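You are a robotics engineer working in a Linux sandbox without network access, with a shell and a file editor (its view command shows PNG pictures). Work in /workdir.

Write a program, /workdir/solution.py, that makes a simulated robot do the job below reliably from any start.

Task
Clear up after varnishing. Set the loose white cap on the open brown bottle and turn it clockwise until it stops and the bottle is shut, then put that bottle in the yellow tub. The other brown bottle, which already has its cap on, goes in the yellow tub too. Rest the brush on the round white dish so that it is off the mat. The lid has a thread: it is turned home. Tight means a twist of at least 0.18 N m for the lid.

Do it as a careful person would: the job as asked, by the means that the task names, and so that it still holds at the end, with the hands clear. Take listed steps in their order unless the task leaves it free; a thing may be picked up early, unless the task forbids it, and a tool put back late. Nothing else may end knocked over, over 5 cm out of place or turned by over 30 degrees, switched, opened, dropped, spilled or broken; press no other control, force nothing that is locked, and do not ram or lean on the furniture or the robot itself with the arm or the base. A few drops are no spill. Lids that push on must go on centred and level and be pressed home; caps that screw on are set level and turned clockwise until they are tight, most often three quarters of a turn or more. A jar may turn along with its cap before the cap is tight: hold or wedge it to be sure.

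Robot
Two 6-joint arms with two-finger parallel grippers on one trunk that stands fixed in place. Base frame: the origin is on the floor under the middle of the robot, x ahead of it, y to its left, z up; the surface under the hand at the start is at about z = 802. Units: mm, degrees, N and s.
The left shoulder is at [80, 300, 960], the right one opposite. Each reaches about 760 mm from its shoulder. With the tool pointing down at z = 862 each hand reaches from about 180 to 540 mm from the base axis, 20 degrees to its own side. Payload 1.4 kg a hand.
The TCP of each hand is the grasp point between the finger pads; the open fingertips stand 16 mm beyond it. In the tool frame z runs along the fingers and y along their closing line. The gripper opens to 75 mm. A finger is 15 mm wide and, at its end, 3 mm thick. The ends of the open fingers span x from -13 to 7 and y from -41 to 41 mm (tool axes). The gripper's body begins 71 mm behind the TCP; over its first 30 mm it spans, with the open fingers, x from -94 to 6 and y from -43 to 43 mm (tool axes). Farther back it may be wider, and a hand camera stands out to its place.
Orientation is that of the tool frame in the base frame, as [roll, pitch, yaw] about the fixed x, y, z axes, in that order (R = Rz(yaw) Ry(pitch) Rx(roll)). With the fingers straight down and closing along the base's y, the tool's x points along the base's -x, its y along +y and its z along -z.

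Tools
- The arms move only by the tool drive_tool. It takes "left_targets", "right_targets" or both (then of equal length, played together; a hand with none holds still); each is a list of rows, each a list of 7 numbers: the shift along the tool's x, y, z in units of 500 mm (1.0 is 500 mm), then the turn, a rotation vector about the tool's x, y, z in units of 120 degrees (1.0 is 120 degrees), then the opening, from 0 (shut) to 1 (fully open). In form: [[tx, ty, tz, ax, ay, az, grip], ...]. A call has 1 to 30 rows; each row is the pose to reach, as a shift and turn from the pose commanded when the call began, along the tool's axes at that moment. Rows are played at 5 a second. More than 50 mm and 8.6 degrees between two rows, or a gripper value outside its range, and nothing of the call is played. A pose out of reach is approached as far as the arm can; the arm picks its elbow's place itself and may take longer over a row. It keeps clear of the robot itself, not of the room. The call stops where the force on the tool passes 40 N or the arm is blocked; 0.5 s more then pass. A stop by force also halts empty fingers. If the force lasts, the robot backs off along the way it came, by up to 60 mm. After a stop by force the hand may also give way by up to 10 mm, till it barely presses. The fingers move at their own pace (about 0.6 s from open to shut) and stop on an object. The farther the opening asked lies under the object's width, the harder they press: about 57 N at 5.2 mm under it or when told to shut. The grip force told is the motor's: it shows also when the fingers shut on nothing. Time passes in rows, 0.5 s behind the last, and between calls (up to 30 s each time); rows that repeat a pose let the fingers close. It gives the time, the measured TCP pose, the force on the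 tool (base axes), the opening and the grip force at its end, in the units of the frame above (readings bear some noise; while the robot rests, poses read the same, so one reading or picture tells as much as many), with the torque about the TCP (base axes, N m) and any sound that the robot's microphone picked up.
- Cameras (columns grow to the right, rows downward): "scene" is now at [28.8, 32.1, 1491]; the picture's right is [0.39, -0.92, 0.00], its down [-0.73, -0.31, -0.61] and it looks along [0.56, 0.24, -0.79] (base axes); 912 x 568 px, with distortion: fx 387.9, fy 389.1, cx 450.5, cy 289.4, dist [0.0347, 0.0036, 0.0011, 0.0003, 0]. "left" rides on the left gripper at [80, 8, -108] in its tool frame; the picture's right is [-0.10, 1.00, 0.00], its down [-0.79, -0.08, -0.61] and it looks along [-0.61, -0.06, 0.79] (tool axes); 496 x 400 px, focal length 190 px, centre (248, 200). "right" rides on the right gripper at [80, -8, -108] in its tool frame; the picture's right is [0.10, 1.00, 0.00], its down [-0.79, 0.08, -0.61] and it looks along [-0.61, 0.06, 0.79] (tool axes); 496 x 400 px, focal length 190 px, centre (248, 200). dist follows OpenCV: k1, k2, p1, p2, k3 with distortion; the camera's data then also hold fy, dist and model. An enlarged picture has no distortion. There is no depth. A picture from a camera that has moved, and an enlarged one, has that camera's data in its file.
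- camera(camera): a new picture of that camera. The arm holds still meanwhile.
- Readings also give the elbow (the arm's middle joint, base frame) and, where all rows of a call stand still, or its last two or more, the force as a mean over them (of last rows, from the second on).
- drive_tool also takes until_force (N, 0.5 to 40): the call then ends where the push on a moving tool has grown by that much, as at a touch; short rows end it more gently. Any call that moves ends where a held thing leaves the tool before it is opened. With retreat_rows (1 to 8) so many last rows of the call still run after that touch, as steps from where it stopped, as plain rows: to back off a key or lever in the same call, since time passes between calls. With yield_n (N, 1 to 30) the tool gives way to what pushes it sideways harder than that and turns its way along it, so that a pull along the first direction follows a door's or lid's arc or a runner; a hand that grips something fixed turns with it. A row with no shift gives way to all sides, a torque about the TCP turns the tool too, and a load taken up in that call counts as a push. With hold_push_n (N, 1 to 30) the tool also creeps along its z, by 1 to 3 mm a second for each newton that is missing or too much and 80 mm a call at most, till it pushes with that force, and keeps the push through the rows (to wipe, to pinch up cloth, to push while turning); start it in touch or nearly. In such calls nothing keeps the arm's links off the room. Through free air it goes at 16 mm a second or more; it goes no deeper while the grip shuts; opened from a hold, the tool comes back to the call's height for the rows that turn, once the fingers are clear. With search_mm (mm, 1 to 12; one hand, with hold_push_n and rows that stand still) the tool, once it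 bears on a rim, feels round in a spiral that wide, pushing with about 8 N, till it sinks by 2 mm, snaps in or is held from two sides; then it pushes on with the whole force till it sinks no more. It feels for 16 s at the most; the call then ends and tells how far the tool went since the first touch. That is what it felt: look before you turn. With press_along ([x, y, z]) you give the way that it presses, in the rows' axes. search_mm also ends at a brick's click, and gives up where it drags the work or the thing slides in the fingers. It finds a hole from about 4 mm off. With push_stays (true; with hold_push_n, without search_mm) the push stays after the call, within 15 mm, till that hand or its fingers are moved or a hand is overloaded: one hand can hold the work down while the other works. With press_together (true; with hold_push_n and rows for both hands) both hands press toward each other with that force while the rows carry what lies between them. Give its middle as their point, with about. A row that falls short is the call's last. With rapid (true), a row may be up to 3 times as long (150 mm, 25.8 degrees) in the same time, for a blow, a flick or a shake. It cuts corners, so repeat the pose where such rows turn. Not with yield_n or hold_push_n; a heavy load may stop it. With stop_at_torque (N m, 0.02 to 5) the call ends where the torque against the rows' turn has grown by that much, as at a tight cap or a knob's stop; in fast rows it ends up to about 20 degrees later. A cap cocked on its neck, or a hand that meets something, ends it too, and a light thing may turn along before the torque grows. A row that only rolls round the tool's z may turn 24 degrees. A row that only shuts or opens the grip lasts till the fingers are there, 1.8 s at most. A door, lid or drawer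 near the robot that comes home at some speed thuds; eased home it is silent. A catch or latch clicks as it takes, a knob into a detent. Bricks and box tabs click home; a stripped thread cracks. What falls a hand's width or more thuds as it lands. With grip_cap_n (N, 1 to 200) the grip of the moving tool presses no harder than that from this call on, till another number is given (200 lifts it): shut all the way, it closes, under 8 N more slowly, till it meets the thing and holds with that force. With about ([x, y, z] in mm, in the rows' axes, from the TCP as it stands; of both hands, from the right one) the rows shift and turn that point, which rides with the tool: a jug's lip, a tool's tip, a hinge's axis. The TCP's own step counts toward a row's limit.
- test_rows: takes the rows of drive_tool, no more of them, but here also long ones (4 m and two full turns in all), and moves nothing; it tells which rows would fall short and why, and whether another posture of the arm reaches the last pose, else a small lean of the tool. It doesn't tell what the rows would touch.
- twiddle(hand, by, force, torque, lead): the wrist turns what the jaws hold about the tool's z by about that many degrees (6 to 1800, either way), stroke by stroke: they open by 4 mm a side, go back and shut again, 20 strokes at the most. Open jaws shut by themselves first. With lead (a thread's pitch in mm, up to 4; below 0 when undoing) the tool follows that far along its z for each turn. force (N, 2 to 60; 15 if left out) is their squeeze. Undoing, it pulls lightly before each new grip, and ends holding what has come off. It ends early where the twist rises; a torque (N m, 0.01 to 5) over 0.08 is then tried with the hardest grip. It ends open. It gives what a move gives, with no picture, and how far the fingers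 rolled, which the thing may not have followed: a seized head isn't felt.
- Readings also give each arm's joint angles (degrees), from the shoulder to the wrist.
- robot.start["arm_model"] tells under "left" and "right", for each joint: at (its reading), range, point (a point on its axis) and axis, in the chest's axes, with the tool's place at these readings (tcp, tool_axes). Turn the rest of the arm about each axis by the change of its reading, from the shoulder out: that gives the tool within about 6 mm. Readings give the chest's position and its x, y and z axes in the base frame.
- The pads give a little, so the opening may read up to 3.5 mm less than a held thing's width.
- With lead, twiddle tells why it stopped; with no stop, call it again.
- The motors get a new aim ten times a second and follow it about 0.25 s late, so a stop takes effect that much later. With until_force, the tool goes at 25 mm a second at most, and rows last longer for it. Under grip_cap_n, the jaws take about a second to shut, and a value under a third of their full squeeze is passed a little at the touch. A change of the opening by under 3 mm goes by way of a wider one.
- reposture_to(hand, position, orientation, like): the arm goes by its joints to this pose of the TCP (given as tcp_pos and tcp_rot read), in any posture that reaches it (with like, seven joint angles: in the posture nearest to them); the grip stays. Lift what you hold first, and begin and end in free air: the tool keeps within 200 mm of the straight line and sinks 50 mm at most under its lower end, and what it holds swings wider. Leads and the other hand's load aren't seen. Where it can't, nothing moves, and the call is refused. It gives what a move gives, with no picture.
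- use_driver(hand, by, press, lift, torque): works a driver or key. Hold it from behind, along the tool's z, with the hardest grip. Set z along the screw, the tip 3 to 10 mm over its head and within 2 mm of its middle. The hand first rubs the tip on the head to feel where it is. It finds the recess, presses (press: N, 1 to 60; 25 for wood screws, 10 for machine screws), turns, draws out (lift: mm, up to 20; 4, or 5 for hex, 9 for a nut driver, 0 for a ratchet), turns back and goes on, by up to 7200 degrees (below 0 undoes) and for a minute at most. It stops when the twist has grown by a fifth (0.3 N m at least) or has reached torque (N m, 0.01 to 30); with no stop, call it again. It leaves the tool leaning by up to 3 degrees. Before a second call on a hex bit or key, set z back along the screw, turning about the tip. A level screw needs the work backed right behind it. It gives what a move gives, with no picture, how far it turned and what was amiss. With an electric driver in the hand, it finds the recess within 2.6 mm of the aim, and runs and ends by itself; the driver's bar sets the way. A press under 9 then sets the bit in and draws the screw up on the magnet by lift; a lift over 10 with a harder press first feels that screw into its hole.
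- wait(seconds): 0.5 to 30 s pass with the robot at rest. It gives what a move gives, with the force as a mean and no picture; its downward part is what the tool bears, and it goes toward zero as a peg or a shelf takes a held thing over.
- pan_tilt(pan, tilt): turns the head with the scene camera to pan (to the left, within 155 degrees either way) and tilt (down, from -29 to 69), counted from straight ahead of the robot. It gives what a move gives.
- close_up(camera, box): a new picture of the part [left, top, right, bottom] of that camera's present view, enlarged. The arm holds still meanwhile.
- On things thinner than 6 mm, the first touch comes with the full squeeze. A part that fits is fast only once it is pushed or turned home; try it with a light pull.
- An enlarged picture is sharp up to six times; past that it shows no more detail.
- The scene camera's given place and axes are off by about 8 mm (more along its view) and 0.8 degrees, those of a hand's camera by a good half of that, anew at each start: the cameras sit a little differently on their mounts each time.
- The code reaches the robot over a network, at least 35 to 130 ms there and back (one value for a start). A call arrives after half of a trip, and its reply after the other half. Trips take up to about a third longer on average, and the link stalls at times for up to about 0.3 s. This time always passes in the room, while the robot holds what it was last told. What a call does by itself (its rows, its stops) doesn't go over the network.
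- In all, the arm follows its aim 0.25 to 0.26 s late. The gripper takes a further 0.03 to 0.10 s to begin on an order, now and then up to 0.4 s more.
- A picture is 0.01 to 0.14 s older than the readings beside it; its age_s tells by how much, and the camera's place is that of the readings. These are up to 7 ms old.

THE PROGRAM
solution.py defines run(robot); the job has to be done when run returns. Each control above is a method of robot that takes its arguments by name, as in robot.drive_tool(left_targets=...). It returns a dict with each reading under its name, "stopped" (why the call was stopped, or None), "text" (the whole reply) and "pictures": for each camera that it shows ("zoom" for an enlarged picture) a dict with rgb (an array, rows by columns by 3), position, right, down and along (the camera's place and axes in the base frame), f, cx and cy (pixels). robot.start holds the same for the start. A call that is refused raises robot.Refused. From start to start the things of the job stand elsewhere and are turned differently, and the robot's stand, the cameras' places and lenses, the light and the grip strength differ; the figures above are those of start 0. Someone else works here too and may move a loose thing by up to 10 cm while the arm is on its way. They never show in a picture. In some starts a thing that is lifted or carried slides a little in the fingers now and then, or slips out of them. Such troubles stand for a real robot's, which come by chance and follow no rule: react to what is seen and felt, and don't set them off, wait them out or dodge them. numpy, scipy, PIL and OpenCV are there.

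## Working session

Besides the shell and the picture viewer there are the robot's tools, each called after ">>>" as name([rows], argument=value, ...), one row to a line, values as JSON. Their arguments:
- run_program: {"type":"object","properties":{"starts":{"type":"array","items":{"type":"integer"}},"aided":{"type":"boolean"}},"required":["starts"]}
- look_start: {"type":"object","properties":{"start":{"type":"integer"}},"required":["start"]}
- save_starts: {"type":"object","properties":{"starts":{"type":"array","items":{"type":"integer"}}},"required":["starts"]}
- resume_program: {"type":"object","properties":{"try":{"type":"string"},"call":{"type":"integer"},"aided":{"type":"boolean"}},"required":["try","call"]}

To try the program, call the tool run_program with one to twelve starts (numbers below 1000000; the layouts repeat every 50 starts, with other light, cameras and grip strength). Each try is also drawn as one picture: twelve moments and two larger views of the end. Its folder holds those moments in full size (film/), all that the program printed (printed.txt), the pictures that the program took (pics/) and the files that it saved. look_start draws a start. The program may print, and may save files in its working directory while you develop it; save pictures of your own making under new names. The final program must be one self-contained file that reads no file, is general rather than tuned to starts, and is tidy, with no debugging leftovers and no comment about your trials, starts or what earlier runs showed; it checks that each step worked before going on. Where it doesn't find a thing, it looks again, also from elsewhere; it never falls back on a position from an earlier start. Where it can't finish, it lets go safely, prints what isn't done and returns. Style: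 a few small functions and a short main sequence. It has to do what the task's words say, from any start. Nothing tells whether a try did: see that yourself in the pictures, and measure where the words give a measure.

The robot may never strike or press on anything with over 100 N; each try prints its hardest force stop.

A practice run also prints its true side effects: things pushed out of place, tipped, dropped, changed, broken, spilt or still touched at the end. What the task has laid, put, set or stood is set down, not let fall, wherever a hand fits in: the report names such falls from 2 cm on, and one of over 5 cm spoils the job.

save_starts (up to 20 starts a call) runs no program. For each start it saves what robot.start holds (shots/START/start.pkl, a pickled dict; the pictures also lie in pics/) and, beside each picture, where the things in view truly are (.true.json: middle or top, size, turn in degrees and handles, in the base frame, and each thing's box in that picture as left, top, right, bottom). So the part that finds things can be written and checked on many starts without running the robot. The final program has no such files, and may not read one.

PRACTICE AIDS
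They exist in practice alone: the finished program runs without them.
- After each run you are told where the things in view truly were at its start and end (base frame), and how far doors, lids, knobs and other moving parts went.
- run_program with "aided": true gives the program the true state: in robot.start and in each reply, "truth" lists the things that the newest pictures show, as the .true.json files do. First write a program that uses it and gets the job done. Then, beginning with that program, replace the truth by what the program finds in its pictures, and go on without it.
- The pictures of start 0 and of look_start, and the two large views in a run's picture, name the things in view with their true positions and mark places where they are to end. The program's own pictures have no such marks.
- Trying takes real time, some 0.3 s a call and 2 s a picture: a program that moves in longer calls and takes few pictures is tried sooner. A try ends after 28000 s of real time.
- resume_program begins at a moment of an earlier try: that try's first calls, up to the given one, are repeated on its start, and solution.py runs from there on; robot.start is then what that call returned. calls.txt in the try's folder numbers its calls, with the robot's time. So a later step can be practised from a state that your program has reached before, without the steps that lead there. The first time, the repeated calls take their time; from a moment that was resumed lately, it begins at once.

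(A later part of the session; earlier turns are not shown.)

```bash
cd /workdir && wc -l src/*.py && cat src/a_geometry.py src/b_vision.py
```

```text
  101 src/a_geometry.py
  261 src/b_vision.py
  213 src/c_robot.py
  254 src/d_sensing.py
  193 src/e_planning.py
  357 src/f_skills.py
   65 src/g_main.py
 1444 total
"""Clear up after varnishing: cap the open bottle, put both bottles in the tub, rest the brush on the dish.

Lengths are in mm and angles in degrees. A frame is a 4 x 4 matrix in the base frame. A hand's pose is
[x, y, z, heading, tilt]: its closing line is level, and its fingers lean by tilt toward the heading.
"""
import collections
import itertools

import cv2
import numpy as np
from numpy.linalg import inv, norm
from scipy.optimize import least_squares
from scipy.spatial.transform import Rotation

TABLE = 801.0


class Trouble(Exception):
    """A step did not work."""


# ---------------------------------------------------------------- frames

def shift(x, y=0.0, z=0.0):
    frame = np.eye(4)
    frame[:3, 3] = x, y, z
    return frame


def turn(axis, angle):
    c, s = np.cos(np.radians(angle)), np.sin(np.radians(angle))
    i, j = {'x': (1, 2), 'y': (2, 0), 'z': (0, 1)}[axis]
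    frame = np.eye(4)
    frame[i, i], frame[i, j], frame[j, i], frame[j, j] = c, -s, s, c
    return frame


def nudge(change):
    """The frame of a shift (first three numbers) and a rotation vector (last three)."""
    frame = shift(*change[:3])
    frame[:3, :3] = cv2.Rodrigues(np.radians(change[3:]))[0]
    return frame


def as_change(frame):
    return np.r_[frame[:3, 3], Rotation.from_matrix(frame[:3, :3]).as_rotvec(degrees=True)]


def apply(frame, points):
    return np.asarray(points) @ frame[:3, :3].T + frame[:3, 3]


def bearing(vector):
    return np.degrees(np.arctan2(vector[1], vector[0]))


def wrap(angle):
    return (angle + 180) % 360 - 180


def tool_frame(pose):
    return shift(*pose[:3]) @ turn('z', pose[3]) @ turn('y', 180 - pose[4])


def tool_pose(frame):
    heading = wrap(bearing(frame[:, 1]) - 90)
    fingers = (turn('z', -heading) @ frame)[:, 2]
    return np.array([*frame[:3, 3], heading, bearing([-fingers[2], fingers[0]])])


# ---------------------------------------------------------------- the arm's geometry

SHOULDER, UPPER_ARM, FOREARM, WRIST, HAND = 20.0, 264.0, 252.2, 73.9, (44.0, 0.0, 166.4)
JOINT_LOW = np.array([-145, -85, 3, -72, -86, -116])
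JOINT_HIGH = np.array([145, 115, 159, 100, 86, 116])
JOINT_AXES = 'zyyyxz'
LINKS = [shift(SHOULDER), shift(0, 0, UPPER_ARM), shift(0, 0, FOREARM), shift(0, 0, WRIST), np.eye(4), shift(*HAND)]


def chain(base, joints):
    """The frames of the six joints and of the tool."""
    frames = [base]
    for axis, angle, link in zip(JOINT_AXES, joints, LINKS):
        frames.append(frames[-1] @ turn(axis, angle) @ link)
    return frames


def solve_joints(base, tool):
    """Joint angles for a tool frame; out of reach, the elbow comes out straight."""
    wrist = apply(tool, np.negative(HAND)) - base[:3, 3]
    swing = bearing(wrist)
    axes = turn('z', -swing) @ tool
    pitch = np.arctan2(axes[0, 2], axes[2, 2]) % (2 * np.pi)
    out = np.hypot(*wrist[:2]) - SHOULDER - WRIST * np.sin(pitch)
    up = wrist[2] - WRIST * np.cos(pitch)
    elbow = np.arccos(np.clip((out ** 2 + up ** 2 - UPPER_ARM ** 2 - FOREARM ** 2) / (2 * UPPER_ARM * FOREARM), -1, 1))
    lift = np.arctan2(out, up) - np.arctan2(FOREARM * np.sin(elbow), UPPER_ARM + FOREARM * np.cos(elbow))
    rest = [lift, elbow, pitch - lift - elbow, -np.arcsin(axes[1, 2]), np.arctan2(axes[1, 0], axes[1, 1])]
    return np.array([swing, *np.degrees(rest)])


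# ---------------------------------------------------------------- the things, as convex coloured parts

def lathe(*rings, core=(0.0, 0.0)):
    """Points of a solid given by (height, radius) rings, drawn round a rectangle of half-sizes core."""
    angles = (np.arange(48) + 0.5) * np.pi / 24
    circle = np.c_[np.cos(angles), np.sin(angles)]
    return np.vstack([np.c_[circle * radius + np.sign(circle) * core, np.full(48, height)] for height, radius in rings])


def slab(*stations):
    """Points of a flat, slightly sloping piece given by (x, half-width) stations."""
    return np.array([(x, side * half, z + x / 22) for x, half in stations for side in (-1, 1) for z in (6.0, 10.0)])


def bottle_body(shoulder):
    return lathe((0, 19), (2, 20.1), (shoulder, 20.1), (shoulder + 3, 19.6), (shoulder + 6, 18.2), (shoulder + 16, 11.5))


def cap_body(foot):
    return lathe((foot, 13), (foot + 10, 13), (foot + 11, 12))


COLLAR = lathe((63.5, 13), (65, 13))
SHAPES = {
    'open bottle': [('brown', bottle_body(47)), ('white', COLLAR), ('brown', lathe((65, 10.1), (76, 10.1)))],
    'capped bottle': [('brown', bottle_body(47)), ('white', np.vstack([COLLAR, cap_body(69)]))],
    'other bottle': [('brown', bottle_body(40)), ('white', cap_body(61))],
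    'cap': [('white', cap_body(0))],
    'tub': [('yellow', lathe((0, 6), (4.5, 13.3), (53.3, 13.3), (55, 11.6), core=(51.7, 36.7)))],
    'dish': [('white', lathe((0, 36.2), (28, 42), (29, 41)))],
    'brush': [('wood', slab((-85, 2), (-81, 8), (-72, 10.8), (-62, 11.7), (-50, 11), (-21, 7.2))),
              ('wood', slab((-21, 7.2), (-2, 14), (11.5, 18)))],
}
BULKS = {'open bottle': (0, 0, 20, 76), 'capped bottle': (0, 0, 20, 80), 'other bottle': (0, 0, 20, 72),
         'cap': (0, 0, 13, 11), 'tub': (52, 37, 13, 55), 'dish': (0, 0, 42, 29), 'brush': (75, 9, 10, 13)}
HEADINGS = {'tub': range(0, 180, 15), 'brush': range(0, 360, 12)}
FALLEN = {'fallen capped bottle': 'capped bottle', 'fallen other bottle': 'other bottle'}
LYING = shift(-40, 0, 20) @ turn('y', 90)
SHAPES.update({name: [(colour, apply(LYING, part)) for colour, part in SHAPES[FALLEN[name]]] for name in FALLEN})
BULKS.update(dict.fromkeys(FALLEN, (20, 0, 20, 40)))
HEADINGS.update(dict.fromkeys(FALLEN, range(0, 360, 15)))
CONTRAST = {'brown': (1, 0, -1), 'wood': (1, 0, -0.6), 'yellow': (0, 1, -1), 'white': (0, 0, 0.5)}


def distance(points, name, frame):
    """About how far the points lie outside the thing."""
    long, wide, radius, height = BULKS[name]
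    local = apply(inv(frame), points)
    aside = norm(np.maximum(np.abs(local[..., :2]) - (long, wide), 0), axis=-1) - radius
    if name == 'tub':
        aside = np.abs(aside + 2) - 2
    return np.maximum(aside, np.abs(local[..., 2] - height / 2) - height / 2)


def has_colour(colour, rgb):
    """Which of the values, given in units of the mat's grey, are of that colour."""
    r, g, b = np.moveaxis(rgb, -1, 0)
    if colour == 'white':
        return (b > 1.6) & (r < 1.35 * b)
    if colour == 'wood':
        return (r > 1.13 * b) & (r - b > 0.2) & (g < 1.8 * b)
    if colour == 'yellow':
        return (g > 1.5 * b) & (g - b > 0.25) & (g - b > 0.64 * (r - b))
    return (r > 1.35 * b) & (r - b > 0.2) & (g - b < 0.64 * (r - b))


# ---------------------------------------------------------------- pictures

def camera_frame(picture):
    frame = shift(*picture['position'])
    frame[:3, :3] = np.c_[picture['right'], picture['down'], picture['along']]
    return frame


class View:
    """An undistorted picture in units of the mat's grey, with the camera that took it."""

    def __init__(self, picture, eye):
        self.eye, self.given = eye, camera_frame(picture)
        self.frame = eye.true_frame(self.given)
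        self.f = np.array([picture['f'], picture.get('fy', picture['f'])])
        self.centre = np.array([picture['cx'], picture['cy']]) - 0.5
        image = np.asarray(picture['rgb'], np.float32)
        if 'dist' in picture:
            lens = np.array([[self.f[0], 0, self.centre[0]], [0, self.f[1], self.centre[1]], [0, 0, 1]])
            image = cv2.undistort(image, lens, np.array(picture['dist'], float))
        self.size = np.array(image.shape[1::-1])
        image = cv2.GaussianBlur(image, (0, 0), 0.6)
        self.image = image / self.mat_grey(image)
        self.masks = {colour: has_colour(colour, self.image).astype(np.float32) for colour in CONTRAST}

    def mat_grey(self, image):
        pixels = np.mgrid[0:self.size[0]:4, 0:self.size[1]:4].reshape(2, -1).T
        values = image[pixels[:, 1], pixels[:, 0]] + 0.5
        plain = values.max(1) < 1.4 * values.min(1)
        on_mat = plain & in_work_area(self.on_level(pixels, TABLE))
        values = values[on_mat] if on_mat.sum() > 100 else values
        return np.median(values[values[:, 1] < 2.2 * np.percentile(values[:, 1], 35)], axis=0)

    def project(self, points, frame=None):
        local = apply(inv(self.frame if frame is None else frame), points)
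        return local[..., :2] / np.maximum(local[..., 2:], 1.0) * self.f + self.centre

    def on_level(self, pixels, z):
        """Where the rays through these pixels meet the level z."""
        rays = np.insert((pixels - self.centre) / self.f, 2, 1, axis=-1) @ self.frame[:3, :3].T
        return self.frame[:3, 3] + rays * ((z - self.frame[2, 3]) / np.minimum(rays[..., 2:], -1e-3))

    def sample(self, pixels):
        return cv2.remap(self.image, pixels.astype(np.float32), None, cv2.INTER_LINEAR, borderMode=cv2.BORDER_REPLICATE)

    def holds(self, pixels, margin=0):
        return np.all((pixels >= margin) & (pixels < self.size - margin), axis=-1)

    def scale(self, point):
        """Pixels per mm at that point."""
        return self.f[0] / max(apply(inv(self.frame), point)[2], 30.0)


def in_work_area(points):
    return (points[..., 0] > 190) & (points[..., 0] < 900) & (np.abs(points[..., 1]) < 570)


def skin(name, frame):
    return apply(frame, np.vstack([part for _, part in SHAPES[name]]))


def middle(name, frame):
    points = skin(name, np.eye(4))
    return apply(frame, (points.min(0) + points.max(0)) / 2)


def outlines(view, name, frame):
    """For each part its colour, and the corners of its outline in the thing's frame and in the picture."""
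    found = []
    for colour, points in SHAPES[name]:
        pixels = view.project(apply(frame, points))
        hull = cv2.convexHull(pixels.astype(np.float32), returnPoints=False).ravel()
        found.append((colour, points[hull], pixels[hull]))
    return found


def match(view, name, frame, reach=0):
    """How well the thing fits the picture (1 at best), and its frame after the best slide of up to reach pixels."""
    parts = outlines(view, name, frame)
    centre = middle(name, frame)
    band = max(2, int(5 * view.scale(centre)))
    corners = np.vstack([pixels for _, _, pixels in parts])
    low = np.floor(corners.min(0)).astype(int) - band
    size = np.ceil(corners.max(0)).astype(int) + band - low
    if np.any(size > 2 * view.size):
        return -1.0, frame
    colours = sorted({colour for colour, _, _ in parts})
    drawn = np.zeros(size[::-1], np.uint8)
    for colour, _, pixels in parts:
        cv2.fillConvexPoly(drawn, np.round((pixels - low) * 16).astype(np.int32), colours.index(colour) + 1, shift=4)
    around = (cv2.dilate(drawn, np.ones((2 * band - 1,) * 2, np.uint8)) > 0) & (drawn == 0)
    window = shift(*(reach - low))[:2, [0, 1, 3]]
    scores = 0
    for index, colour in enumerate(colours, 1):
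        mask = cv2.warpAffine(view.masks[colour], window, tuple(size + 2 * reach), flags=cv2.INTER_NEAREST)
        wanted = np.where(drawn == index, 1.0, np.where(around | (drawn > 0), -0.6, 0.0)).astype(np.float32)
        scores = scores + cv2.matchTemplate(mask, wanted, cv2.TM_CCORR)
    _, best, _, place = cv2.minMaxLoc(scores)
    if reach:
        frame = shift(*view.on_level(view.project(centre) + place - reach, centre[2]) - centre) @ frame
    return best / np.count_nonzero(drawn), frame


def find_edges(view, name, frame, reach):
    """Points of the outline with their normals and the edges within reach mm; and what share has an edge."""
    parts = outlines(view, name, frame)
    reach = max(2.5, reach * view.scale(middle(name, frame)))
    steps = np.arange(-reach - 2, reach + 2.1, 0.5)
    found, count = [], 0
    for index, (colour, points, pixels) in enumerate(parts):
        sides = np.roll(pixels, -1, 0) - pixels
        ends = np.cumsum(norm(sides, axis=1))
        along = (np.arange(48) + 0.5) / 48 * ends[-1]
        k = np.searchsorted(ends, along)
        part = 1 - ((ends[k] - along) / norm(sides[k], axis=1))[:, None]
        points = points[k] + part * (np.roll(points, -1, 0)[k] - points[k])
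        pixels = view.project(apply(frame, points))
        normals = sides[k][:, ::-1] * (1, -1) / norm(sides[k], axis=1)[:, None]
        line = view.sample(pixels[:, None] + steps[:, None] * normals[:, None])
        level = line @ CONTRAST[colour]
        drop = (level[:, 2:-6] + level[:, 3:-5] - level[:, 5:-3] - level[:, 6:-2]) / 2
        inside = has_colour(colour, 1.5 * line[:, :-8]) | has_colour(colour, 1.5 * line[:, 1:-7])
        peak = (drop * inside * (1 - 0.4 * (steps[4:-4] / reach) ** 2)).argmax(1).clip(1, drop.shape[1] - 2)
        before, top, after = (drop[np.arange(48), peak + d] for d in (-1, 0, 1))
        offset = steps[4 + peak] + 0.25 * (before - after) / np.minimum(before - 2 * top + after, -1e-6)
        shown = view.holds(pixels, 3)
        for _, _, cover in parts[index + 1:]:
            shown &= [cv2.pointPolygonTest(cover.astype(np.float32), tuple(pixel), True) < -1 for pixel in pixels]
        good = shown & (top > 0.08) & (top >= np.maximum(before, after)) & inside[np.arange(48), peak]
        found.append(np.c_[points, normals, pixels + offset[:, None] * normals][good])
        count += shown.sum()
    return np.vstack(found), sum(map(len, found)) / max(count, 1)


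def edge_gaps(view, edges, frame, camera=None):
    """How far, in pixels, the thing's outline lies outside the edges that were found."""
    return np.sum((view.project(apply(frame, edges[:, :3]), camera) - edges[:, 5:]) * edges[:, 3:5], axis=1)


def refine(view, name, frame, freedom, reaches=(6, 2.5, 1.2, 0.7)):
    """Fit the thing to the picture's edges; freedom says how far it may shift and turn about the base axes."""
    def moved(change):
        return shift(*centre) @ nudge(change[:6] * freedom) @ shift(*-centre) @ frame

    def misfit(change):
        return np.r_[soften((edge_gaps(view, edges, moved(change)) + change[6] / 2) / noise), change]

    centre, change = middle(name, frame), np.zeros(7)
    for reach in reaches:
        edges, _ = find_edges(view, name, moved(change), reach)
        if len(edges) >= 8:
            noise = max(0.4, 0.15 * reach * view.scale(centre))
            change = least_squares(misfit, change, max_nfev=12).x
    return moved(change)


def soften(errors):
    """Errors whose squares grow only slowly, so that stray edges count for little."""
    return np.sign(errors) * np.sqrt(np.log1p(errors ** 2))


def leeway(name, height, lean=0):
    return np.array([20, 20, height, lean, lean, 20 if name in HEADINGS else 0])


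def quality(view, name, frame):
    """How well both the colours and the edges bear the thing out (1 at best)."""
    return min(match(view, name, frame)[0], find_edges(view, name, frame, 1.5)[1])


def search(view, name):
    """The places on the mat where the picture shows something like the thing, as (score, frame), best first."""
    mask = cv2.morphologyEx(view.masks[SHAPES[name][0][0]], cv2.MORPH_CLOSE, np.ones((3, 3))).astype(np.uint8)
    _, _, stats, centres = cv2.connectedComponentsWithStats(mask)
    found = []
    for (_, _, width, height, area), pixel in zip(stats[1:], centres[1:]):
        poses = [turn('z', heading) for heading in HEADINGS.get(name, [0])]
        point = view.on_level(pixel, TABLE + middle(name, poses[0])[2])
        frames = [shift(*point - middle(name, pose)) @ pose for pose in poses]
        expected = sum(cv2.contourArea(p.astype(np.float32)) for _, _, p in outlines(view, name, frames[0]))
        if in_work_area(point) and 0.15 * expected < area < 12 * expected:
            _, frame = max((match(view, name, f, int(max(width, height) // 2)) for f in frames), key=lambda m: m[0])
            frame = refine(view, name, frame, leeway(name, 0.3))
            found.append((quality(view, name, frame), frame))
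    return sorted(found, key=lambda m: -m[0])


def spot(view, name, frame, reach, height, lean=0, least=0.5):
    """The thing's frame as the view shows it within reach mm of the given one, or None."""
    centre = middle(name, frame)
    if not view.holds(view.project(centre), 5):
        return None
    _, frame = match(view, name, frame, int(reach * view.scale(centre)) + 1)
    frame = refine(view, name, frame, leeway(name, height, lean))
    return frame if quality(view, name, frame) > least else None
```

```bash
cd /workdir && cat src/c_robot.py src/d_sensing.py
```

```text
# ---------------------------------------------------------------- what is known, and how well

class Belief:
    """A joint estimate (mean and covariance) of the robot's own errors and of the things' places."""

    def __init__(self):
        self.slots, self.mean, self.cov = {}, np.zeros(0), np.zeros((0, 0))

    def __getitem__(self, name):
        return self.mean[self.slots[name]]

    def assume(self, name, values, doubt):
        if name not in self.slots:
            self.slots[name] = len(self.mean) + np.arange(len(doubt))
            self.mean, self.cov = np.pad(self.mean, (0, len(doubt))), np.pad(self.cov, (0, len(doubt)))
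        slots = self.slots[name]
        self.mean[slots] = values
        self.cov[slots] = self.cov[:, slots] = 0
        self.cov[slots, slots] = np.square(doubt)

    def learn(self, names, misfit, limit=30):
        """Adjust the named estimates till misfit() is least, unless that would be too great a surprise."""
        def errors(change):
            self.mean = before + gain @ change
            return np.r_[misfit(), change]

        before, slots = self.mean, np.concatenate([self.slots[name] for name in names])
        gain = self.cov[:, slots] @ inv(np.linalg.cholesky(self.cov[np.ix_(slots, slots)])).T
        fit = least_squares(errors, np.zeros(len(slots)), method='lm', max_nfev=200)
        if 2 * fit.cost > limit:
            self.mean = before
            return False
        self.mean = before + gain @ fit.x
        self.cov = self.cov + gain @ (inv(fit.jac.T @ fit.jac) - np.eye(len(slots))) @ gain.T
        return True


# ---------------------------------------------------------------- the robot

class Eye:
    """A camera whose given place is corrected by what has been learnt of its errors."""

    def __init__(self, cell, name):
        self.cell, self.name = cell, name

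    def look(self):
        return View(self.cell.call('camera', camera=self.name)['pictures'][self.name], self)

    def zoom(self, view, points, room=1.5):
        """An enlarged picture of the points, which the plain view shows."""
        pixels = view.project(points)
        half = np.clip((room * np.ptp(pixels, axis=0) / view.size).max(), 1 / 6, 0.8) * view.size / 2
        centre = np.clip((pixels.min(0) + pixels.max(0)) / 2, half, view.size - half)
        box = np.round(np.r_[centre - half, centre + half]).astype(int).tolist()
        return View(self.cell.call('close_up', camera=self.name, box=box)['pictures']['zoom'], self)


class Head(Eye):
    def true_frame(self, given):
        pan, tilt = self.cell.now['head pan, tilt']
        mount = shift(*given[:3, 3]) @ turn('z', pan) @ turn('y', tilt)
        return mount @ nudge(self.cell.belief['scene']) @ inv(mount) @ given


FRICTION = np.array([0.22, 0.65, 0.35, 0.25, 0.17, 0.33])
PLAY = np.array([0.05, 0.12, 0.12, 0.15, 0.12, 0.3])
STIFFNESS = np.radians([80, 80, 80, 10, 10, 10])
SAG = np.array([0.0, 0.5, 0.8])
HAND_CAMERA = shift(80, 0, -108)


class Arm(Eye):
    """An arm that is told true poses: it allows for its joints' offsets, sag and friction."""

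    def __init__(self, cell, side):
        super().__init__(cell, side)
        self.sign = 1 if side == 'left' else -1
        self.base = shift(60, 300 * self.sign, 960)
        self.sent, self.opening, self.load = self.read_frame(), 1.0, None

    def read(self, what):
        return np.array(self.cell.now[f'{self.name}_{what}'])

    def read_frame(self):
        frame = shift(*self.read('tcp_pos'))
        frame[:3, :3] = Rotation.from_euler('xyz', self.read('tcp_rot'), degrees=True).as_matrix()
        return frame

    def joints(self):
        return solve_joints(self.base, self.read_frame())

    def aim(self):
        return solve_joints(self.base, self.sent)

    def joint_errors(self, joints):
        errors = self.cell.belief[self.name]
        return errors[:6] + np.r_[0, (SAG + errors[6:9]) * np.sin(np.radians(np.cumsum(joints[1:4]))), 0, 0]

    def frame(self):
        """Where the tool truly is."""
        joints = self.joints()
        return chain(self.base, joints + self.joint_errors(joints))[-1]

    def pose(self):
        return tool_pose(self.frame())

    def true_frame(self, given):
        mount = HAND_CAMERA @ nudge(self.cell.belief[self.name][9:]) @ inv(HAND_CAMERA)
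        return self.frame() @ mount @ inv(self.read_frame()) @ given

    def joints_for(self, frame):
        """The joint readings at which the tool truly has that frame."""
        joints = solve_joints(self.base, frame)
        return joints - self.joint_errors(joints - self.joint_errors(joints))

    def polar(self, pose):
        """A pose as [radius, swing, z, heading against the swing, tilt] about the shoulder."""
        away = pose[:2] - self.base[:2, 3]
        return np.array([norm(away), bearing(away), pose[2], wrap(pose[3] - bearing(away)), pose[4]])

    def unpolar(self, polar):
        place = apply(self.base @ turn('z', polar[1]), [polar[0], 0, 0])
        return np.array([*place[:2], polar[2], polar[1] + polar[3], polar[4]])

    def give(self, joints, push):
        """How far the aim must lie beyond these joint angles for the tool to push down with that force."""
        frames = chain(self.base, joints)
        torques = [frame[:3, 'xyz'.index(axis)] @ np.cross(frames[-1][:3, 3] - frame[:3, 3], [0, 0, -push]) / 1000
                   for axis, frame in zip(JOINT_AXES, frames)]
        return torques / STIFFNESS

    def send(self, frames, **options):
        rows = [[*(as_change(inv(self.sent) @ f) / np.repeat([500, 120], 3)).tolist(), self.opening] for f in frames]
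        stopped = self.cell.call('drive_tool', **{self.name + '_targets': rows}, **options)['stopped']
        self.sent = self.read_frame() if stopped else frames[-1]
        if stopped:
            raise Trouble(f'the {self.name} arm was stopped: {stopped}')

    def play(self, aims, step):
        """Drive through these joint aims by up to step mm a row, starting and ending softly."""
        aims = np.array([self.aim(), *np.clip(aims, JOINT_LOW, JOINT_HIGH)])
        frames = [chain(self.base, aim)[-1] for aim in aims]
        moves = [as_change(inv(a) @ b) for a, b in zip(frames, frames[1:])]
        way = np.cumsum([0] + [max(norm(move[:3]), 6 * norm(move[3:]), 1e-6) / step for move in moves])
        calls = int(way[-1] / 13) + 1
        times = np.linspace(0, 1, int(1.9 * way[-1] / calls) + 4)[1:]
        for call in range(calls):
            marks = (call + times ** 3 * (10 - 15 * times + 6 * times ** 2)) * way[-1] / calls
            self.send([chain(self.base, aim)[-1] for aim in np.transpose([np.interp(marks, way, a) for a in aims.T])])

    def go(self, *poses, step=45, push=0):
        """Move through the poses, each joint aimed ahead by its friction; push is a downward force to keep up."""
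        corners = [self.polar(np.asarray(pose, float)) for pose in (self.pose(), *poses)]
        way = [self.unpolar(p) for a, b in zip(corners, corners[1:]) for p in np.linspace(a, b, 13)[1:]]
        joints = np.array([self.joints()] + [self.joints_for(tool_frame(pose)) for pose in way])
        aims, slack = [], np.zeros(6)
        for before, after in zip(joints, joints[1:]):
            slack = np.clip(slack + (after - before) / PLAY, -1, 1)
            aims.append(after + slack * FRICTION + self.give(after, push))
        self.play(aims, step)

    def settle(self, pose, within=1.5):
        """Go slowly to the pose, then urge on the joints that stick short of it."""
        self.go(pose, step=12)
        goal = self.joints_for(tool_frame(pose))
        urge = (self.aim() - goal) / FRICTION
        for tries in range(12):
            if norm((self.pose() - pose)[:3] * (1, 1, 0.6)) < within:
                break
            left = goal - self.joints()
            way = np.sign(left) * (np.abs(left) > PLAY)
            urge = np.clip(np.where(way * urge > 0, urge + 0.3 * way, 0.6 * way), -2.5, 2.5)
            self.send([chain(self.base, np.clip(goal + urge * FRICTION, JOINT_LOW, JOINT_HIGH))[-1]])
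        print('   settled', tries, self.pose() - pose)  # DEV
        if norm((self.pose() - pose)[:3]) > 8:
            raise Trouble(f'the {self.name} arm does not get where it should')

    def dip(self, depth, push):
        """Sink from the shoulder alone, so that the other joints add no sideways error."""
        joints = self.joints()
        joints[1] += np.degrees(depth / (self.polar(self.pose())[0] - SHOULDER)) + FRICTION[1]
        self.play([joints, joints + self.give(joints, push)], 6)

    def grip(self, gap, **options):
        """Open or shut the fingers to that gap and return the gap that they keep."""
        self.opening = gap / 75
        self.send([self.sent] * 2, **options)
        return float(self.read('finger_gap'))


class Cell:
    """The robot, its latest readings and what is known of the things."""

    def __init__(self, robot):
        self.robot, self.now = robot, robot.start
        self.tight, self.tub_drawn, self.setbacks = False, False, 0
        self.head, self.arms = Head(self, 'scene'), [Arm(self, 'right'), Arm(self, 'left')]
        self.forget()

    def forget(self):
        self.belief, self.things, self.ground, self.right_limit = Belief(), {}, [], -np.inf
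        self.belief.assume('scene', 0, [8, 6, 6, 0.6, 0.6, 0.6])
        for arm in self.arms:
            self.belief.assume(arm.name, 0, [0.5, 1.5, 1.5, 2, 2, 2.3, 0.5, 0.4, 0.3, 4, 4, 4, 0.4, 0.4, 0.4])

    def call(self, tool, **arguments):
        try:
            reply = getattr(self.robot, tool)(**arguments)
        except self.robot.Refused as refusal:
            raise Trouble(f'{tool} was refused: {refusal}') from refusal
        if 'head pan, tilt' in reply:
            self.now = reply
        return reply
# ---------------------------------------------------------------- finding the things

THINGS = ('tub', 'open bottle', 'other bottle', 'dish', 'brush', 'cap')
GUISES = [('tub',), ('dish',), ('other bottle', 'fallen other bottle'), ('brush',),
          ('open bottle', 'capped bottle', 'fallen capped bottle'), ('cap',)]


def standing(x, y, heading=0.0):
    return shift(x, y, TABLE) @ turn('z', heading)


def explained(cell, view, name, frame):
    """Whether the line of sight to that frame passes through another thing."""
    pixel = view.project(middle(name, frame))
    sight = np.array([view.on_level(pixel, TABLE + height) for height in range(1, 80, 4)])
    guises = next(guises for guises in GUISES if name in guises)
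    others = [other for other in cell.things if other not in guises and (other, HOMES.get(name)) != ('tub', 'tub')]
    return any(distance(sight, other, cell.things[other]).min() < 0 for other in others)


def hints(cell, view, name):
    """Frames at which the view may show the thing, each with its credit: first where it was, then elsewhere."""
    if name in cell.things:
        frame = spot(view, name, cell.things[name], 10, 0.3, least=0.25)
        if frame is not None:
            yield 0.2, frame
    for score, frame in search(view, name):
        if score > 0.15 and not explained(cell, view, name, frame):
            yield 0, frame


def levelled(view, name, frame, level):
    """The frame, slid along the line of sight to that level."""
    centre = middle(name, frame)
    return shift(*view.on_level(view.project(centre), centre[2] - frame[2, 3] + level) - centre) @ frame


def find(cell, view, name):
    """Check the view's hints of the thing in enlarged pictures; return the best (score, picture, frame) or None."""
    best = 0.6, None, None
    for credit, hint in itertools.islice(hints(cell, view, name), 4):
        close = view.eye.zoom(view, skin(name, hint))
        far = norm((hint - view.frame)[:3, 3]) > 250
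        frame = refine(close, name, match(close, name, hint, 10)[1], leeway(name, 8 if far else 3))
        if name == 'tub' and frame[:, 0] @ cell.things.get(name, frame)[:, 0] < 0:
            frame = frame @ turn('z', 180)
        score = credit + quality(close, name, frame) + 0.2 * in_tub(cell, name, hint)
        print(f'      {view.eye.name} {name} credit {credit} score {score:.2f} z {frame[2, 3] - hint[2, 3]:.1f}', hint[:2, 3])  # DEV
        if score > best[0]:
            best = score, close, levelled(close, name, frame, hint[2, 3]) if far else frame
        if score > 0.75:
            break
    return best if best[1] else None


def apart(name, frame, other):
    """How far the thing has to move to get from one frame to the other."""
    if name not in HEADINGS:
        return norm((frame - other)[:, 3])
    return norm(skin(name, frame) - skin(name, other), axis=1).max()


def note(cell, name, frame):
    """Note the thing's new frame, and take along what stands in the tub."""
    if name == 'tub' and name in cell.things:
        for bottle in [thing for thing in (*BOTTLES, *FALLEN) if at_home(cell, thing)]:
            cell.things[bottle] = frame @ inv(cell.things[name]) @ cell.things[bottle]
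    cell.things[name] = frame


def learn_from(cell, view, name, frame):
    """Improve the estimates of the camera and of the thing from the thing's edges in the view."""
    def misfit():
        camera = view.eye.true_frame(view.given) @ nudge(cell.belief['jitter'])
        return edge_gaps(view, edges, standing(*cell.belief[name]), camera) / noise

    edges, _ = find_edges(view, name, frame, 1.5)
    blur = 0.25 + 0.25 * view.scale(middle(name, frame))
    edges = edges[np.abs(edge_gaps(view, edges, frame)) < 2 * blur]
    noise = blur * np.sqrt(len(edges) / 8)
    if len(edges) < 15 or not cell.belief.learn([view.eye.name, name, 'jitter'], misfit):
        return False
    view.frame = view.eye.true_frame(view.given)
    cell.things.update({thing: standing(*cell.belief[thing]) for thing in cell.things})
    return True


def learn_all(cell, view):
    """Learn from each known thing in a hand's view; return how many served."""
    cell.belief.assume('jitter', 0, [0.6, 0.6, 0.6, 0.12, 0.12, 0.12])
    count = 0
    for name in list(cell.things):
        frame = spot(view, name, cell.things[name], 25 if count else 60, 8)
        count += frame is not None and learn_from(cell, view, name, frame)
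    return count


def survey(cell, view):
    """Add to the known things those that the view shows."""
    cell.belief.assume('jitter', 0, [0.3, 0.3, 0.3, 0.03, 0.03, 0.03])
    for name in THINGS:
        found = None if name in cell.things else find(cell, view, name)
        if found:
            _, close, frame = found
            cell.things[name] = frame
            cell.belief.assume(name, [*frame[:2, 3], bearing(frame[:, 0])], [99, 99, 20 if name in HEADINGS else 0.01])
            learn_from(cell, close, name, refine(close, name, frame, leeway(name, 8)))
            view.frame = close.frame


def mat_edge(view):
    """The y at which the dark mat ends on the right."""
    places = np.mgrid[520:850:10, -100:-700:-5, TABLE:TABLE + 1].T[0]
    pale = np.percentile(view.sample(view.project(places))[..., 1], 25, axis=1) > 1.5
    return places[pale, 0, 1].max(initial=-700)


def fingertip(view, point):
    """The pixel of the black fingertip that stands against something pale near that point."""
    corner = np.round(view.project(point)).astype(int) - 45
    window = view.sample(np.mgrid[0:90, 0:110].T + corner).mean(2)
    limit = window.min() + 0.3 * (np.median(window[:40]) - window.min())
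    dark = cv2.morphologyEx((window <= limit).astype(np.uint8), cv2.MORPH_OPEN, np.ones((3, 3)))
    _, labels, stats, _ = cv2.connectedComponentsWithStats(dark)
    rows, columns = np.nonzero(labels == 1 + stats[1:, cv2.CC_STAT_AREA].argmax())
    return corner + (columns[rows < rows.min() + 3].mean(), rows.min() - 0.5)


def learn_fingertips(cell, arm):
    """Learn how the hand's camera sits from where it sees the open fingertips."""
    def misfit():
        return (view.project(apply(arm.frame(), tips), arm.true_frame(view.given)) - seen).ravel() / 0.7

    view = View(cell.call('close_up', camera=arm.name, box=[168, 120, 328, 249])['pictures']['zoom'], arm)
    tips = np.array([[5.0, side * (arm.read('finger_gap') / 2 + 1.1), 16] for side in (-1, 1)])
    seen = np.array([fingertip(view, tip) for tip in apply(arm.frame(), tips)])
    return cell.belief.learn([arm.name], misfit, 16)


# ---------------------------------------------------------------- getting to know the robot

FIXTURE_GAP, NEAR_GROUND = 45, np.array([(410, -150), (410, 150)])
WALL_VIEWS = [(330, 16, 1130, -8, 78), (330, 16, 1130, 2, 78), (330, 16, 1130, -18, 72)]
MAT_VIEWS = [(260, 32, 1020, 0, 20), (400, 18, 980, 60, 10), (400, 50, 980, -60, 10), (480, 30, 960, 0, 40)]


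def inward(arm, polar):
    """A pose given about the shoulder, with its angles counted toward the robot's middle."""
    return arm.unpolar(np.multiply(polar, [1, -arm.sign, 1, -arm.sign, 1]))


def glide(arm, pose):
    """Move through the air; from the shoulder and back, swing inward to pass the fixtures beside the mat."""
    ends = [arm.polar(arm.pose()), arm.polar(pose)]
    swing = -arm.sign * max(20, *[-arm.sign * end[1] for end in ends])
    lane = [arm.unpolar([end[0], swing, *end[2:]]) for end in ends]
    arm.go(*lane * int((ends[0][0] < 200) != (ends[1][0] < 200)), pose)


def tucked(arm, swing):
    return arm.unpolar((180, swing, 1010, 0, 25))


def park(arm):
    """Draw the hand up and back to the shoulder; the left one also swings out of the head's sight."""
    parked = tucked(arm, 55 if arm.name == 'left' else 0)
    if norm(arm.pose()[:3] - parked[:3]) > 20:
        rise(arm)
        glide(arm, parked)


def clear_way(cell, arm=None):
    for other in cell.arms:
        if other is not arm:
            park(other)


def calibrate(cell, arm):
    for polar in WALL_VIEWS:
        glide(arm, inward(arm, polar))
        if learn_fingertips(cell, arm):
            break
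        print('   no fingertips')  # DEV
    for polar in MAT_VIEWS:
        glide(arm, inward(arm, polar))
        view = arm.look()
        print('learned', arm.name, learn_all(cell, view))  # DEV
        survey(cell, view)


def get_ready(cell):
    """Find the things and learn the robot's errors from them; start over if something was moved meanwhile."""
    for arm in cell.arms:
        cell.call('reposture_to', hand=arm.name, position=arm.read('tcp_pos').tolist(),
                  orientation=arm.read('tcp_rot').tolist())
        rise(arm)
        arm.go(tucked(arm, arm.polar(arm.pose())[1]))
        park(arm)
    cell.call('pan_tilt', pan=0, tilt=56)
    for _ in range(3):
        cell.forget()
        survey(cell, cell.head.look())
        in_sight = list(cell.things)
        for arm in cell.arms[::-1]:
            calibrate(cell, arm)
            park(arm)
            print(cell.belief[arm.name])  # DEV
        cell.ground = [frame[:2, 3] for frame in cell.things.values()] + list(NEAR_GROUND)
        view = cell.head.look()
        cell.right_limit = min([mat_edge(view)] + [y - 25 for _, y in cell.ground]) - FIXTURE_GAP
        print('right limit', cell.right_limit)  # DEV
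        if all(spot(view, name, cell.things[name], 1, 1, least=0.3) is not None for name in in_sight):
            break


def sweep(cell):
    """Views of the mat: the head's, and then each hand's from several places."""
    yield cell.head.look()
    for arm in cell.arms:
        clear_way(cell, arm)
        for polar in MAT_VIEWS:
            glide(arm, inward(arm, polar))
            yield arm.look()


def identify(cell, view, guises):
    """Note the thing in the guise that fits the view best; return whether any does."""
    best = 0, None, None
    for guise in sorted(guises, key=lambda guise: guise not in cell.things):
        found = find(cell, view, guise) if best[0] < 0.85 else None
        if found and found[0] > best[0]:
            best = found[0], guise, found[2]
    _, name, frame = best
    if name:
        print(f'   stock {name} moved {apart(name, frame, cell.things.get(name, frame)):.1f}', frame[:3, 3])  # DEV
        for guise in set(guises) - {name}:
            cell.things.pop(guise, None)
        note(cell, name, frame)
    return name is not None


def take_stock(cell):
    """Park the hands and find each thing anew, if need be from elsewhere; forget what is nowhere to be seen."""
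    clear_way(cell)
    wanted = GUISES
    for view in sweep(cell):
        wanted = [guises for guises in wanted if (guises != ('cap',) or 'open bottle' in cell.things)
                  and not identify(cell, view, guises)]
        if not wanted:
            break
    print('   unseen', wanted)  # DEV
    for name in set(sum(wanted, ())) - {'tub', 'dish'}:
        cell.things.pop(name, None)
    clear_way(cell)
```

```bash
cd /workdir && cat src/e_planning.py src/g_main.py
```

```text
# ---------------------------------------------------------------- choosing grips and places

BOTTLES = 'capped bottle', 'other bottle'
HOMES = {'cap': 'open bottle', 'brush': 'dish', **dict.fromkeys((*BOTTLES, *FALLEN), 'tub')}
GRIPS = {'cap': [(0, 0.5, 26)], 'capped bottle': [(0, 67, 26)], 'other bottle': [(0, 59, 26)],
         'brush': [(20, 1, 38), (-62, 1, 22)], **dict.fromkeys(FALLEN, [(-14, 8, 40)])}
TILTS = (10, 20, 30, 37, 44, 50, 58, 65, 72)
FINGER_END = (6.5, 0, 16)
EASY_ROOM = np.array([10, 10, 60, 15, 40, 40])
STAND = 205, 1015
NECK, TUB_FLOOR, DISH_RIM = 76, 4, 29
RISE = shift(0, 0, 65)
LEAN = 20
FIRST_TURN = [turn('z', -angle) for angle in range(15, 91, 15)]


def hand_points(gap):
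    """Points on the fingers, the gripper's body and, last, the camera, in the tool frame."""
    fingers = [(x, side * (gap / 2 + thick), 16 - 87 * back) for back in np.linspace(0, 1, 9) for side in (-1, 1)
               for thick in (0, 3 + 17 * back) for x in np.linspace(7, -8 - 86 * back, 2 + int(6 * back))]
    body = itertools.product(np.linspace(-94, 7, 6), np.linspace(-55, 55, 7), [-75])
    camera = itertools.product((20, 45, 70, 95), (-20, 0, 20), (-100, -125))
    return np.array([*fingers, *body, *camera])


HAND_BULK = hand_points(50)


def hold(height, tilt, along=0, heading=0):
    """The frame of a thing in the tool's, if the leaning fingers come down to that height on it."""
    finger_end = shift(along, 0, height) @ turn('z', heading) @ shift(tilt / 8 - 5) @ turn('y', 180 - tilt)
    return shift(*FINGER_END) @ inv(finger_end)


def righting_hold(name):
    """The hold on a fallen bottle's cap from which a quarter turn of the wrist stands it up."""
    return hold(10, -18, BULKS[FALLEN[name]][3] - 48)


def holding(frame, held):
    """The hand's pose at which the held thing has that frame."""
    return tool_pose(frame @ inv(held))


def turned(places):
    return [(cost, frame @ turn('z', angle)) for cost, frame in places for angle in range(0, 360, 15)]


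def tightness(room):
    return (max(22 - room, 0) / 8) ** 2


def strain(arm, tool):
    """How awkward the tool frame is for the arm: near its limits, twisted, or swung out toward the fixtures."""
    joints = arm.joints_for(tool)
    room = np.minimum(joints - JOINT_LOW, JOINT_HIGH - joints)
    elbow, wrist = (link[:3, 3] for link in chain(arm.base, joints)[2:4])
    if room.min() < 4 or (wrist[0] < STAND[0] and wrist[2] < STAND[1]):
        return np.inf
    outward = max(arm.sign * joints[0] + 10, 0)
    bulk = np.vstack([apply(tool, HAND_BULK), np.linspace(elbow, wrist, 5) - (0, 40, 0)])
    rightmost = bulk[bulk[:, 0] > 250, 1].min(initial=0)
    return (np.sum((np.maximum(EASY_ROOM - room, 0) / 25) ** 2) + norm(joints[4:] / 90) ** 2 + (outward / 20) ** 2
            + tightness(rightmost - arm.cell.right_limit))


def clearance(cell, points, but):
    return min([distance(points, name, frame).min() for name, frame in cell.things.items() if name not in but] + [99])


def crowding(cell, tool, gap, but):
    """How near the hand comes to the things, and its camera to the mat (0 if it is well clear)."""
    points = apply(tool, hand_points(gap))
    room = min(clearance(cell, points, but), points[-24:, 2].min() - TABLE)
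    return np.inf if room < 4 else tightness(room)


def best_place(cell, arm, held, places, gap, but, moves=(RISE,)):
    """Of the (cost, frame) places for a held thing, the one where the hand is best off, also after the moves."""
    def tools(frame):
        return [frame @ move @ inv(held) for move in (np.eye(4), *moves)]

    ahead = [(cost, frame) for cost, frame in places if abs(arm.polar(holding(frame, held))[3]) < 115]
    rated = [(cost + max(strain(arm, tool) for tool in tools(frame)), frame) for cost, frame in ahead]
    best = np.inf, None
    for cost, frame in sorted(rated, key=lambda place: place[0]):
        if cost >= best[0]:
            break
        cost += max(crowding(cell, tool, gap, but) for tool in tools(frame))
        best = min(best, (cost, frame), key=lambda place: place[0])
    return best


def nearest_arm(cell, frame):
    return min(cell.arms, key=lambda arm: norm(frame[:2, 3] - arm.base[:2, 3]))


def in_tub(cell, name, frame):
    if HOMES.get(name) != 'tub' or 'tub' not in cell.things:
        return False
    x, y, _ = apply(inv(cell.things['tub']), middle(name, frame))
    return abs(x) < 55 and abs(y) < 40


def at_home(cell, name):
    """Whether the bottle is known to be in the tub, or the brush to lie across the dish."""
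    if name not in cell.things or HOMES[name] not in cell.things:
        return False
    x, y, z = apply(inv(cell.things[HOMES[name]]), middle(name, cell.things[name]))
    return z > DISH_RIM - 4 and np.hypot(x, y) < 75 if name == 'brush' else in_tub(cell, name, cell.things[name])


def tub_places(cell, name):
    """Places on the tub's floor; those to one side, as the arm comes, leave room for the next bottle."""
    tub, places = cell.things['tub'], []
    approach = turn('z', -bearing(tub[:2, 3] - nearest_arm(cell, tub).base[:2, 3]))
    for cost, long, wide in ((0, 32, 15), (1.5, 38, 23)):
        for x, y in itertools.product((-long, -long / 2, 0, long / 2, long), (-wide, wide)):
            frame = tub @ shift(x, y, TUB_FLOOR)
            room = clearance(cell, apply(frame, [0, 0, 30]), (name, 'tub')) - 20
            aside = abs(apply(approach, (frame - tub)[:3, 3])[1])
            if room > 3:
                places.append((cost + (max(15 - room, 0) / 8) ** 2 + (45 - aside) / 20, frame))
    return places


def home_places(cell, name):
    if name == 'cap':
        return turned([(0, cell.things['open bottle'] @ shift(0, 0, NECK))])
    if name == 'brush':
        return [(0, frame @ shift(-15)) for _, frame in turned([(0, cell.things['dish'] @ shift(0, 0, DISH_RIM))])]
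    return turned(tub_places(cell, name))


def free_places(cell, name):
    """Free places on the mat between where things have stood, best where the next grip can take the thing on."""
    def off_reach(spot):
        return abs(norm(spot - base) - (400 if name in FALLEN else 490)) / 50

    def righting(frame):
        return min(max(best_place(cell, arm, righting_hold(name), [(0, frame @ turn('z', error))], 50, [name])[0]
                       for error in (-10, 10)) for arm in cell.arms)

    base = nearest_arm(cell, cell.things[HOMES[name]]).base[:2, 3]
    spots = {tuple(np.round((a + (b - a) * part) / 30) * 30)
             for a, b in itertools.combinations(cell.ground, 2) for part in np.linspace(0, 1, 7)}
    places = []
    for spot in sorted(spots, key=off_reach):
        room = clearance(cell, np.array([*spot, TABLE + 5]), [name]) - sum(BULKS[name][:3:2])
        if room > 20 and len(places) < 16:
            places.append((off_reach(spot) + max(70 - room, 0) / 20, standing(*spot)))
    return [(cost + (righting(frame) if name in FALLEN else 0), frame) for cost, frame in turned(places)]


def goal_finder(cell, name, home):
    """A function that gives a grip's best (cost, frame) for the thing: at its home, or else on the mat."""
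    moves, but = [RISE], [name]
    if not home:
        places = free_places(cell, name)
    elif name in FALLEN:
        places = [(cost, frame @ inv(LYING)) for cost, frame in free_places(cell, FALLEN[name])]
        moves = [LYING @ RISE @ inv(LYING)]
    else:
        places, but = home_places(cell, name), [name, HOMES[name]]
        moves += [turn('y', -LEAN), *FIRST_TURN[1::2]] * (name == 'cap')
    return lambda arm, held, width: best_place(cell, arm, held, places, width + 15, but, moves)


def grips(name, home):
    """The (held, width) ways to grip the thing."""
    if name in FALLEN and home:
        return [(righting_hold(name), 26)]
    return [(hold(height, tilt, along, heading), width) for along, height, width in GRIPS[name]
            for tilt in TILTS for heading in ((0, 180) if name in HEADINGS else (0,))]


def plan_grip(cell, name, arms, starts):
    """The best (arm, held, width, start frame) to take the thing home by, or else to move it on.

    After setbacks the costs are blurred, so that a grip that fails isn't chosen again and again.
    """
    blur = np.random.default_rng(cell.setbacks)
    for home in (True, False):
        best_goal, plans = goal_finder(cell, name, home), []
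        for arm, (held, width) in itertools.product(arms, grips(name, home)):
            cost, start = best_place(cell, arm, held, starts, width + 24, [name])
            cost += blur.uniform(0, 0.6 * cell.setbacks)
            if cost < np.inf:
                plans.append((cost + best_goal(arm, held, width)[0], arm, held, width, start))
        best = min(plans, key=lambda plan: plan[0], default=[np.inf])
        if best[0] < (12 if home else np.inf):
            return best[1:]
    raise Trouble(f'no hand can get at the {name}')
# ---------------------------------------------------------------- the job

def left_to_do(cell):
    things = [name for name in (*BOTTLES, 'brush') if not (at_home(cell, name) or at_home(cell, 'fallen ' + name))]
    return ['cap'] * (not cell.tight) + things


def see_to(cell, name):
    """Do the step of the job that brings this thing home."""
    thing = 'capped bottle' if name == 'cap' else name
    if 'fallen ' + thing in cell.things:
        stand_up(cell, 'fallen ' + thing)
    if name == 'cap':
        shut_bottle(cell)
    put_away(cell, thing)


def free_hand(cell, arm):
    """Set down what this hand alone holds, open it and draw it back."""
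    level = arm.pose()[4] > 78
    if arm.load and not all(arm.load for arm in cell.arms):
        if level:
            arm.load = 'fallen ' + arm.load[0], arm.load[1] @ inv(LYING)
        set_aside(cell, arm)
    arm.load = None
    arm.grip(min(arm.read('finger_gap') + 30, 75))
    if arm.pose()[4] > 78:
        arm.go(tool_pose(arm.frame() @ shift(0, 0, -55)), step=25)
    park(arm)


def let_go(cell):
    """Free both hands, the one that holds the bottle's body first."""
    for arm in sorted(cell.arms, key=lambda arm: -arm.pose()[4]):
        for _ in range(3):
            for hand in cell.arms:
                hand.load = hand.load if hand.read('finger_gap') > 8 else None
            try:
                free_hand(cell, arm)
                break
            except Trouble as trouble:
                print('Trouble:', trouble)


def run(robot):
    robot = dev.Log(robot)  # DEV
    cell, tries = Cell(robot), collections.Counter()
    robot.cell = cell  # DEV
    for attempt in range(20):
        try:
            if not cell.ground:
                get_ready(cell)
            take_stock(cell)
            save_state(cell, f'stock{attempt}')  # DEV
            name = next((name for name in left_to_do(cell) if tries[name] < 5), None)
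            if name is None:
                break
            cell.setbacks, tries[name] = tries[name], tries[name] + 1
            see_to(cell, name)
        except Trouble as trouble:
            print('Trouble:', trouble)
            print('   at call', robot.n, cell.now['text'])  # DEV
            let_go(cell)
    for name in left_to_do(cell):
        print(f'Not done: the {name} belongs at the {HOMES[name]}.')
```

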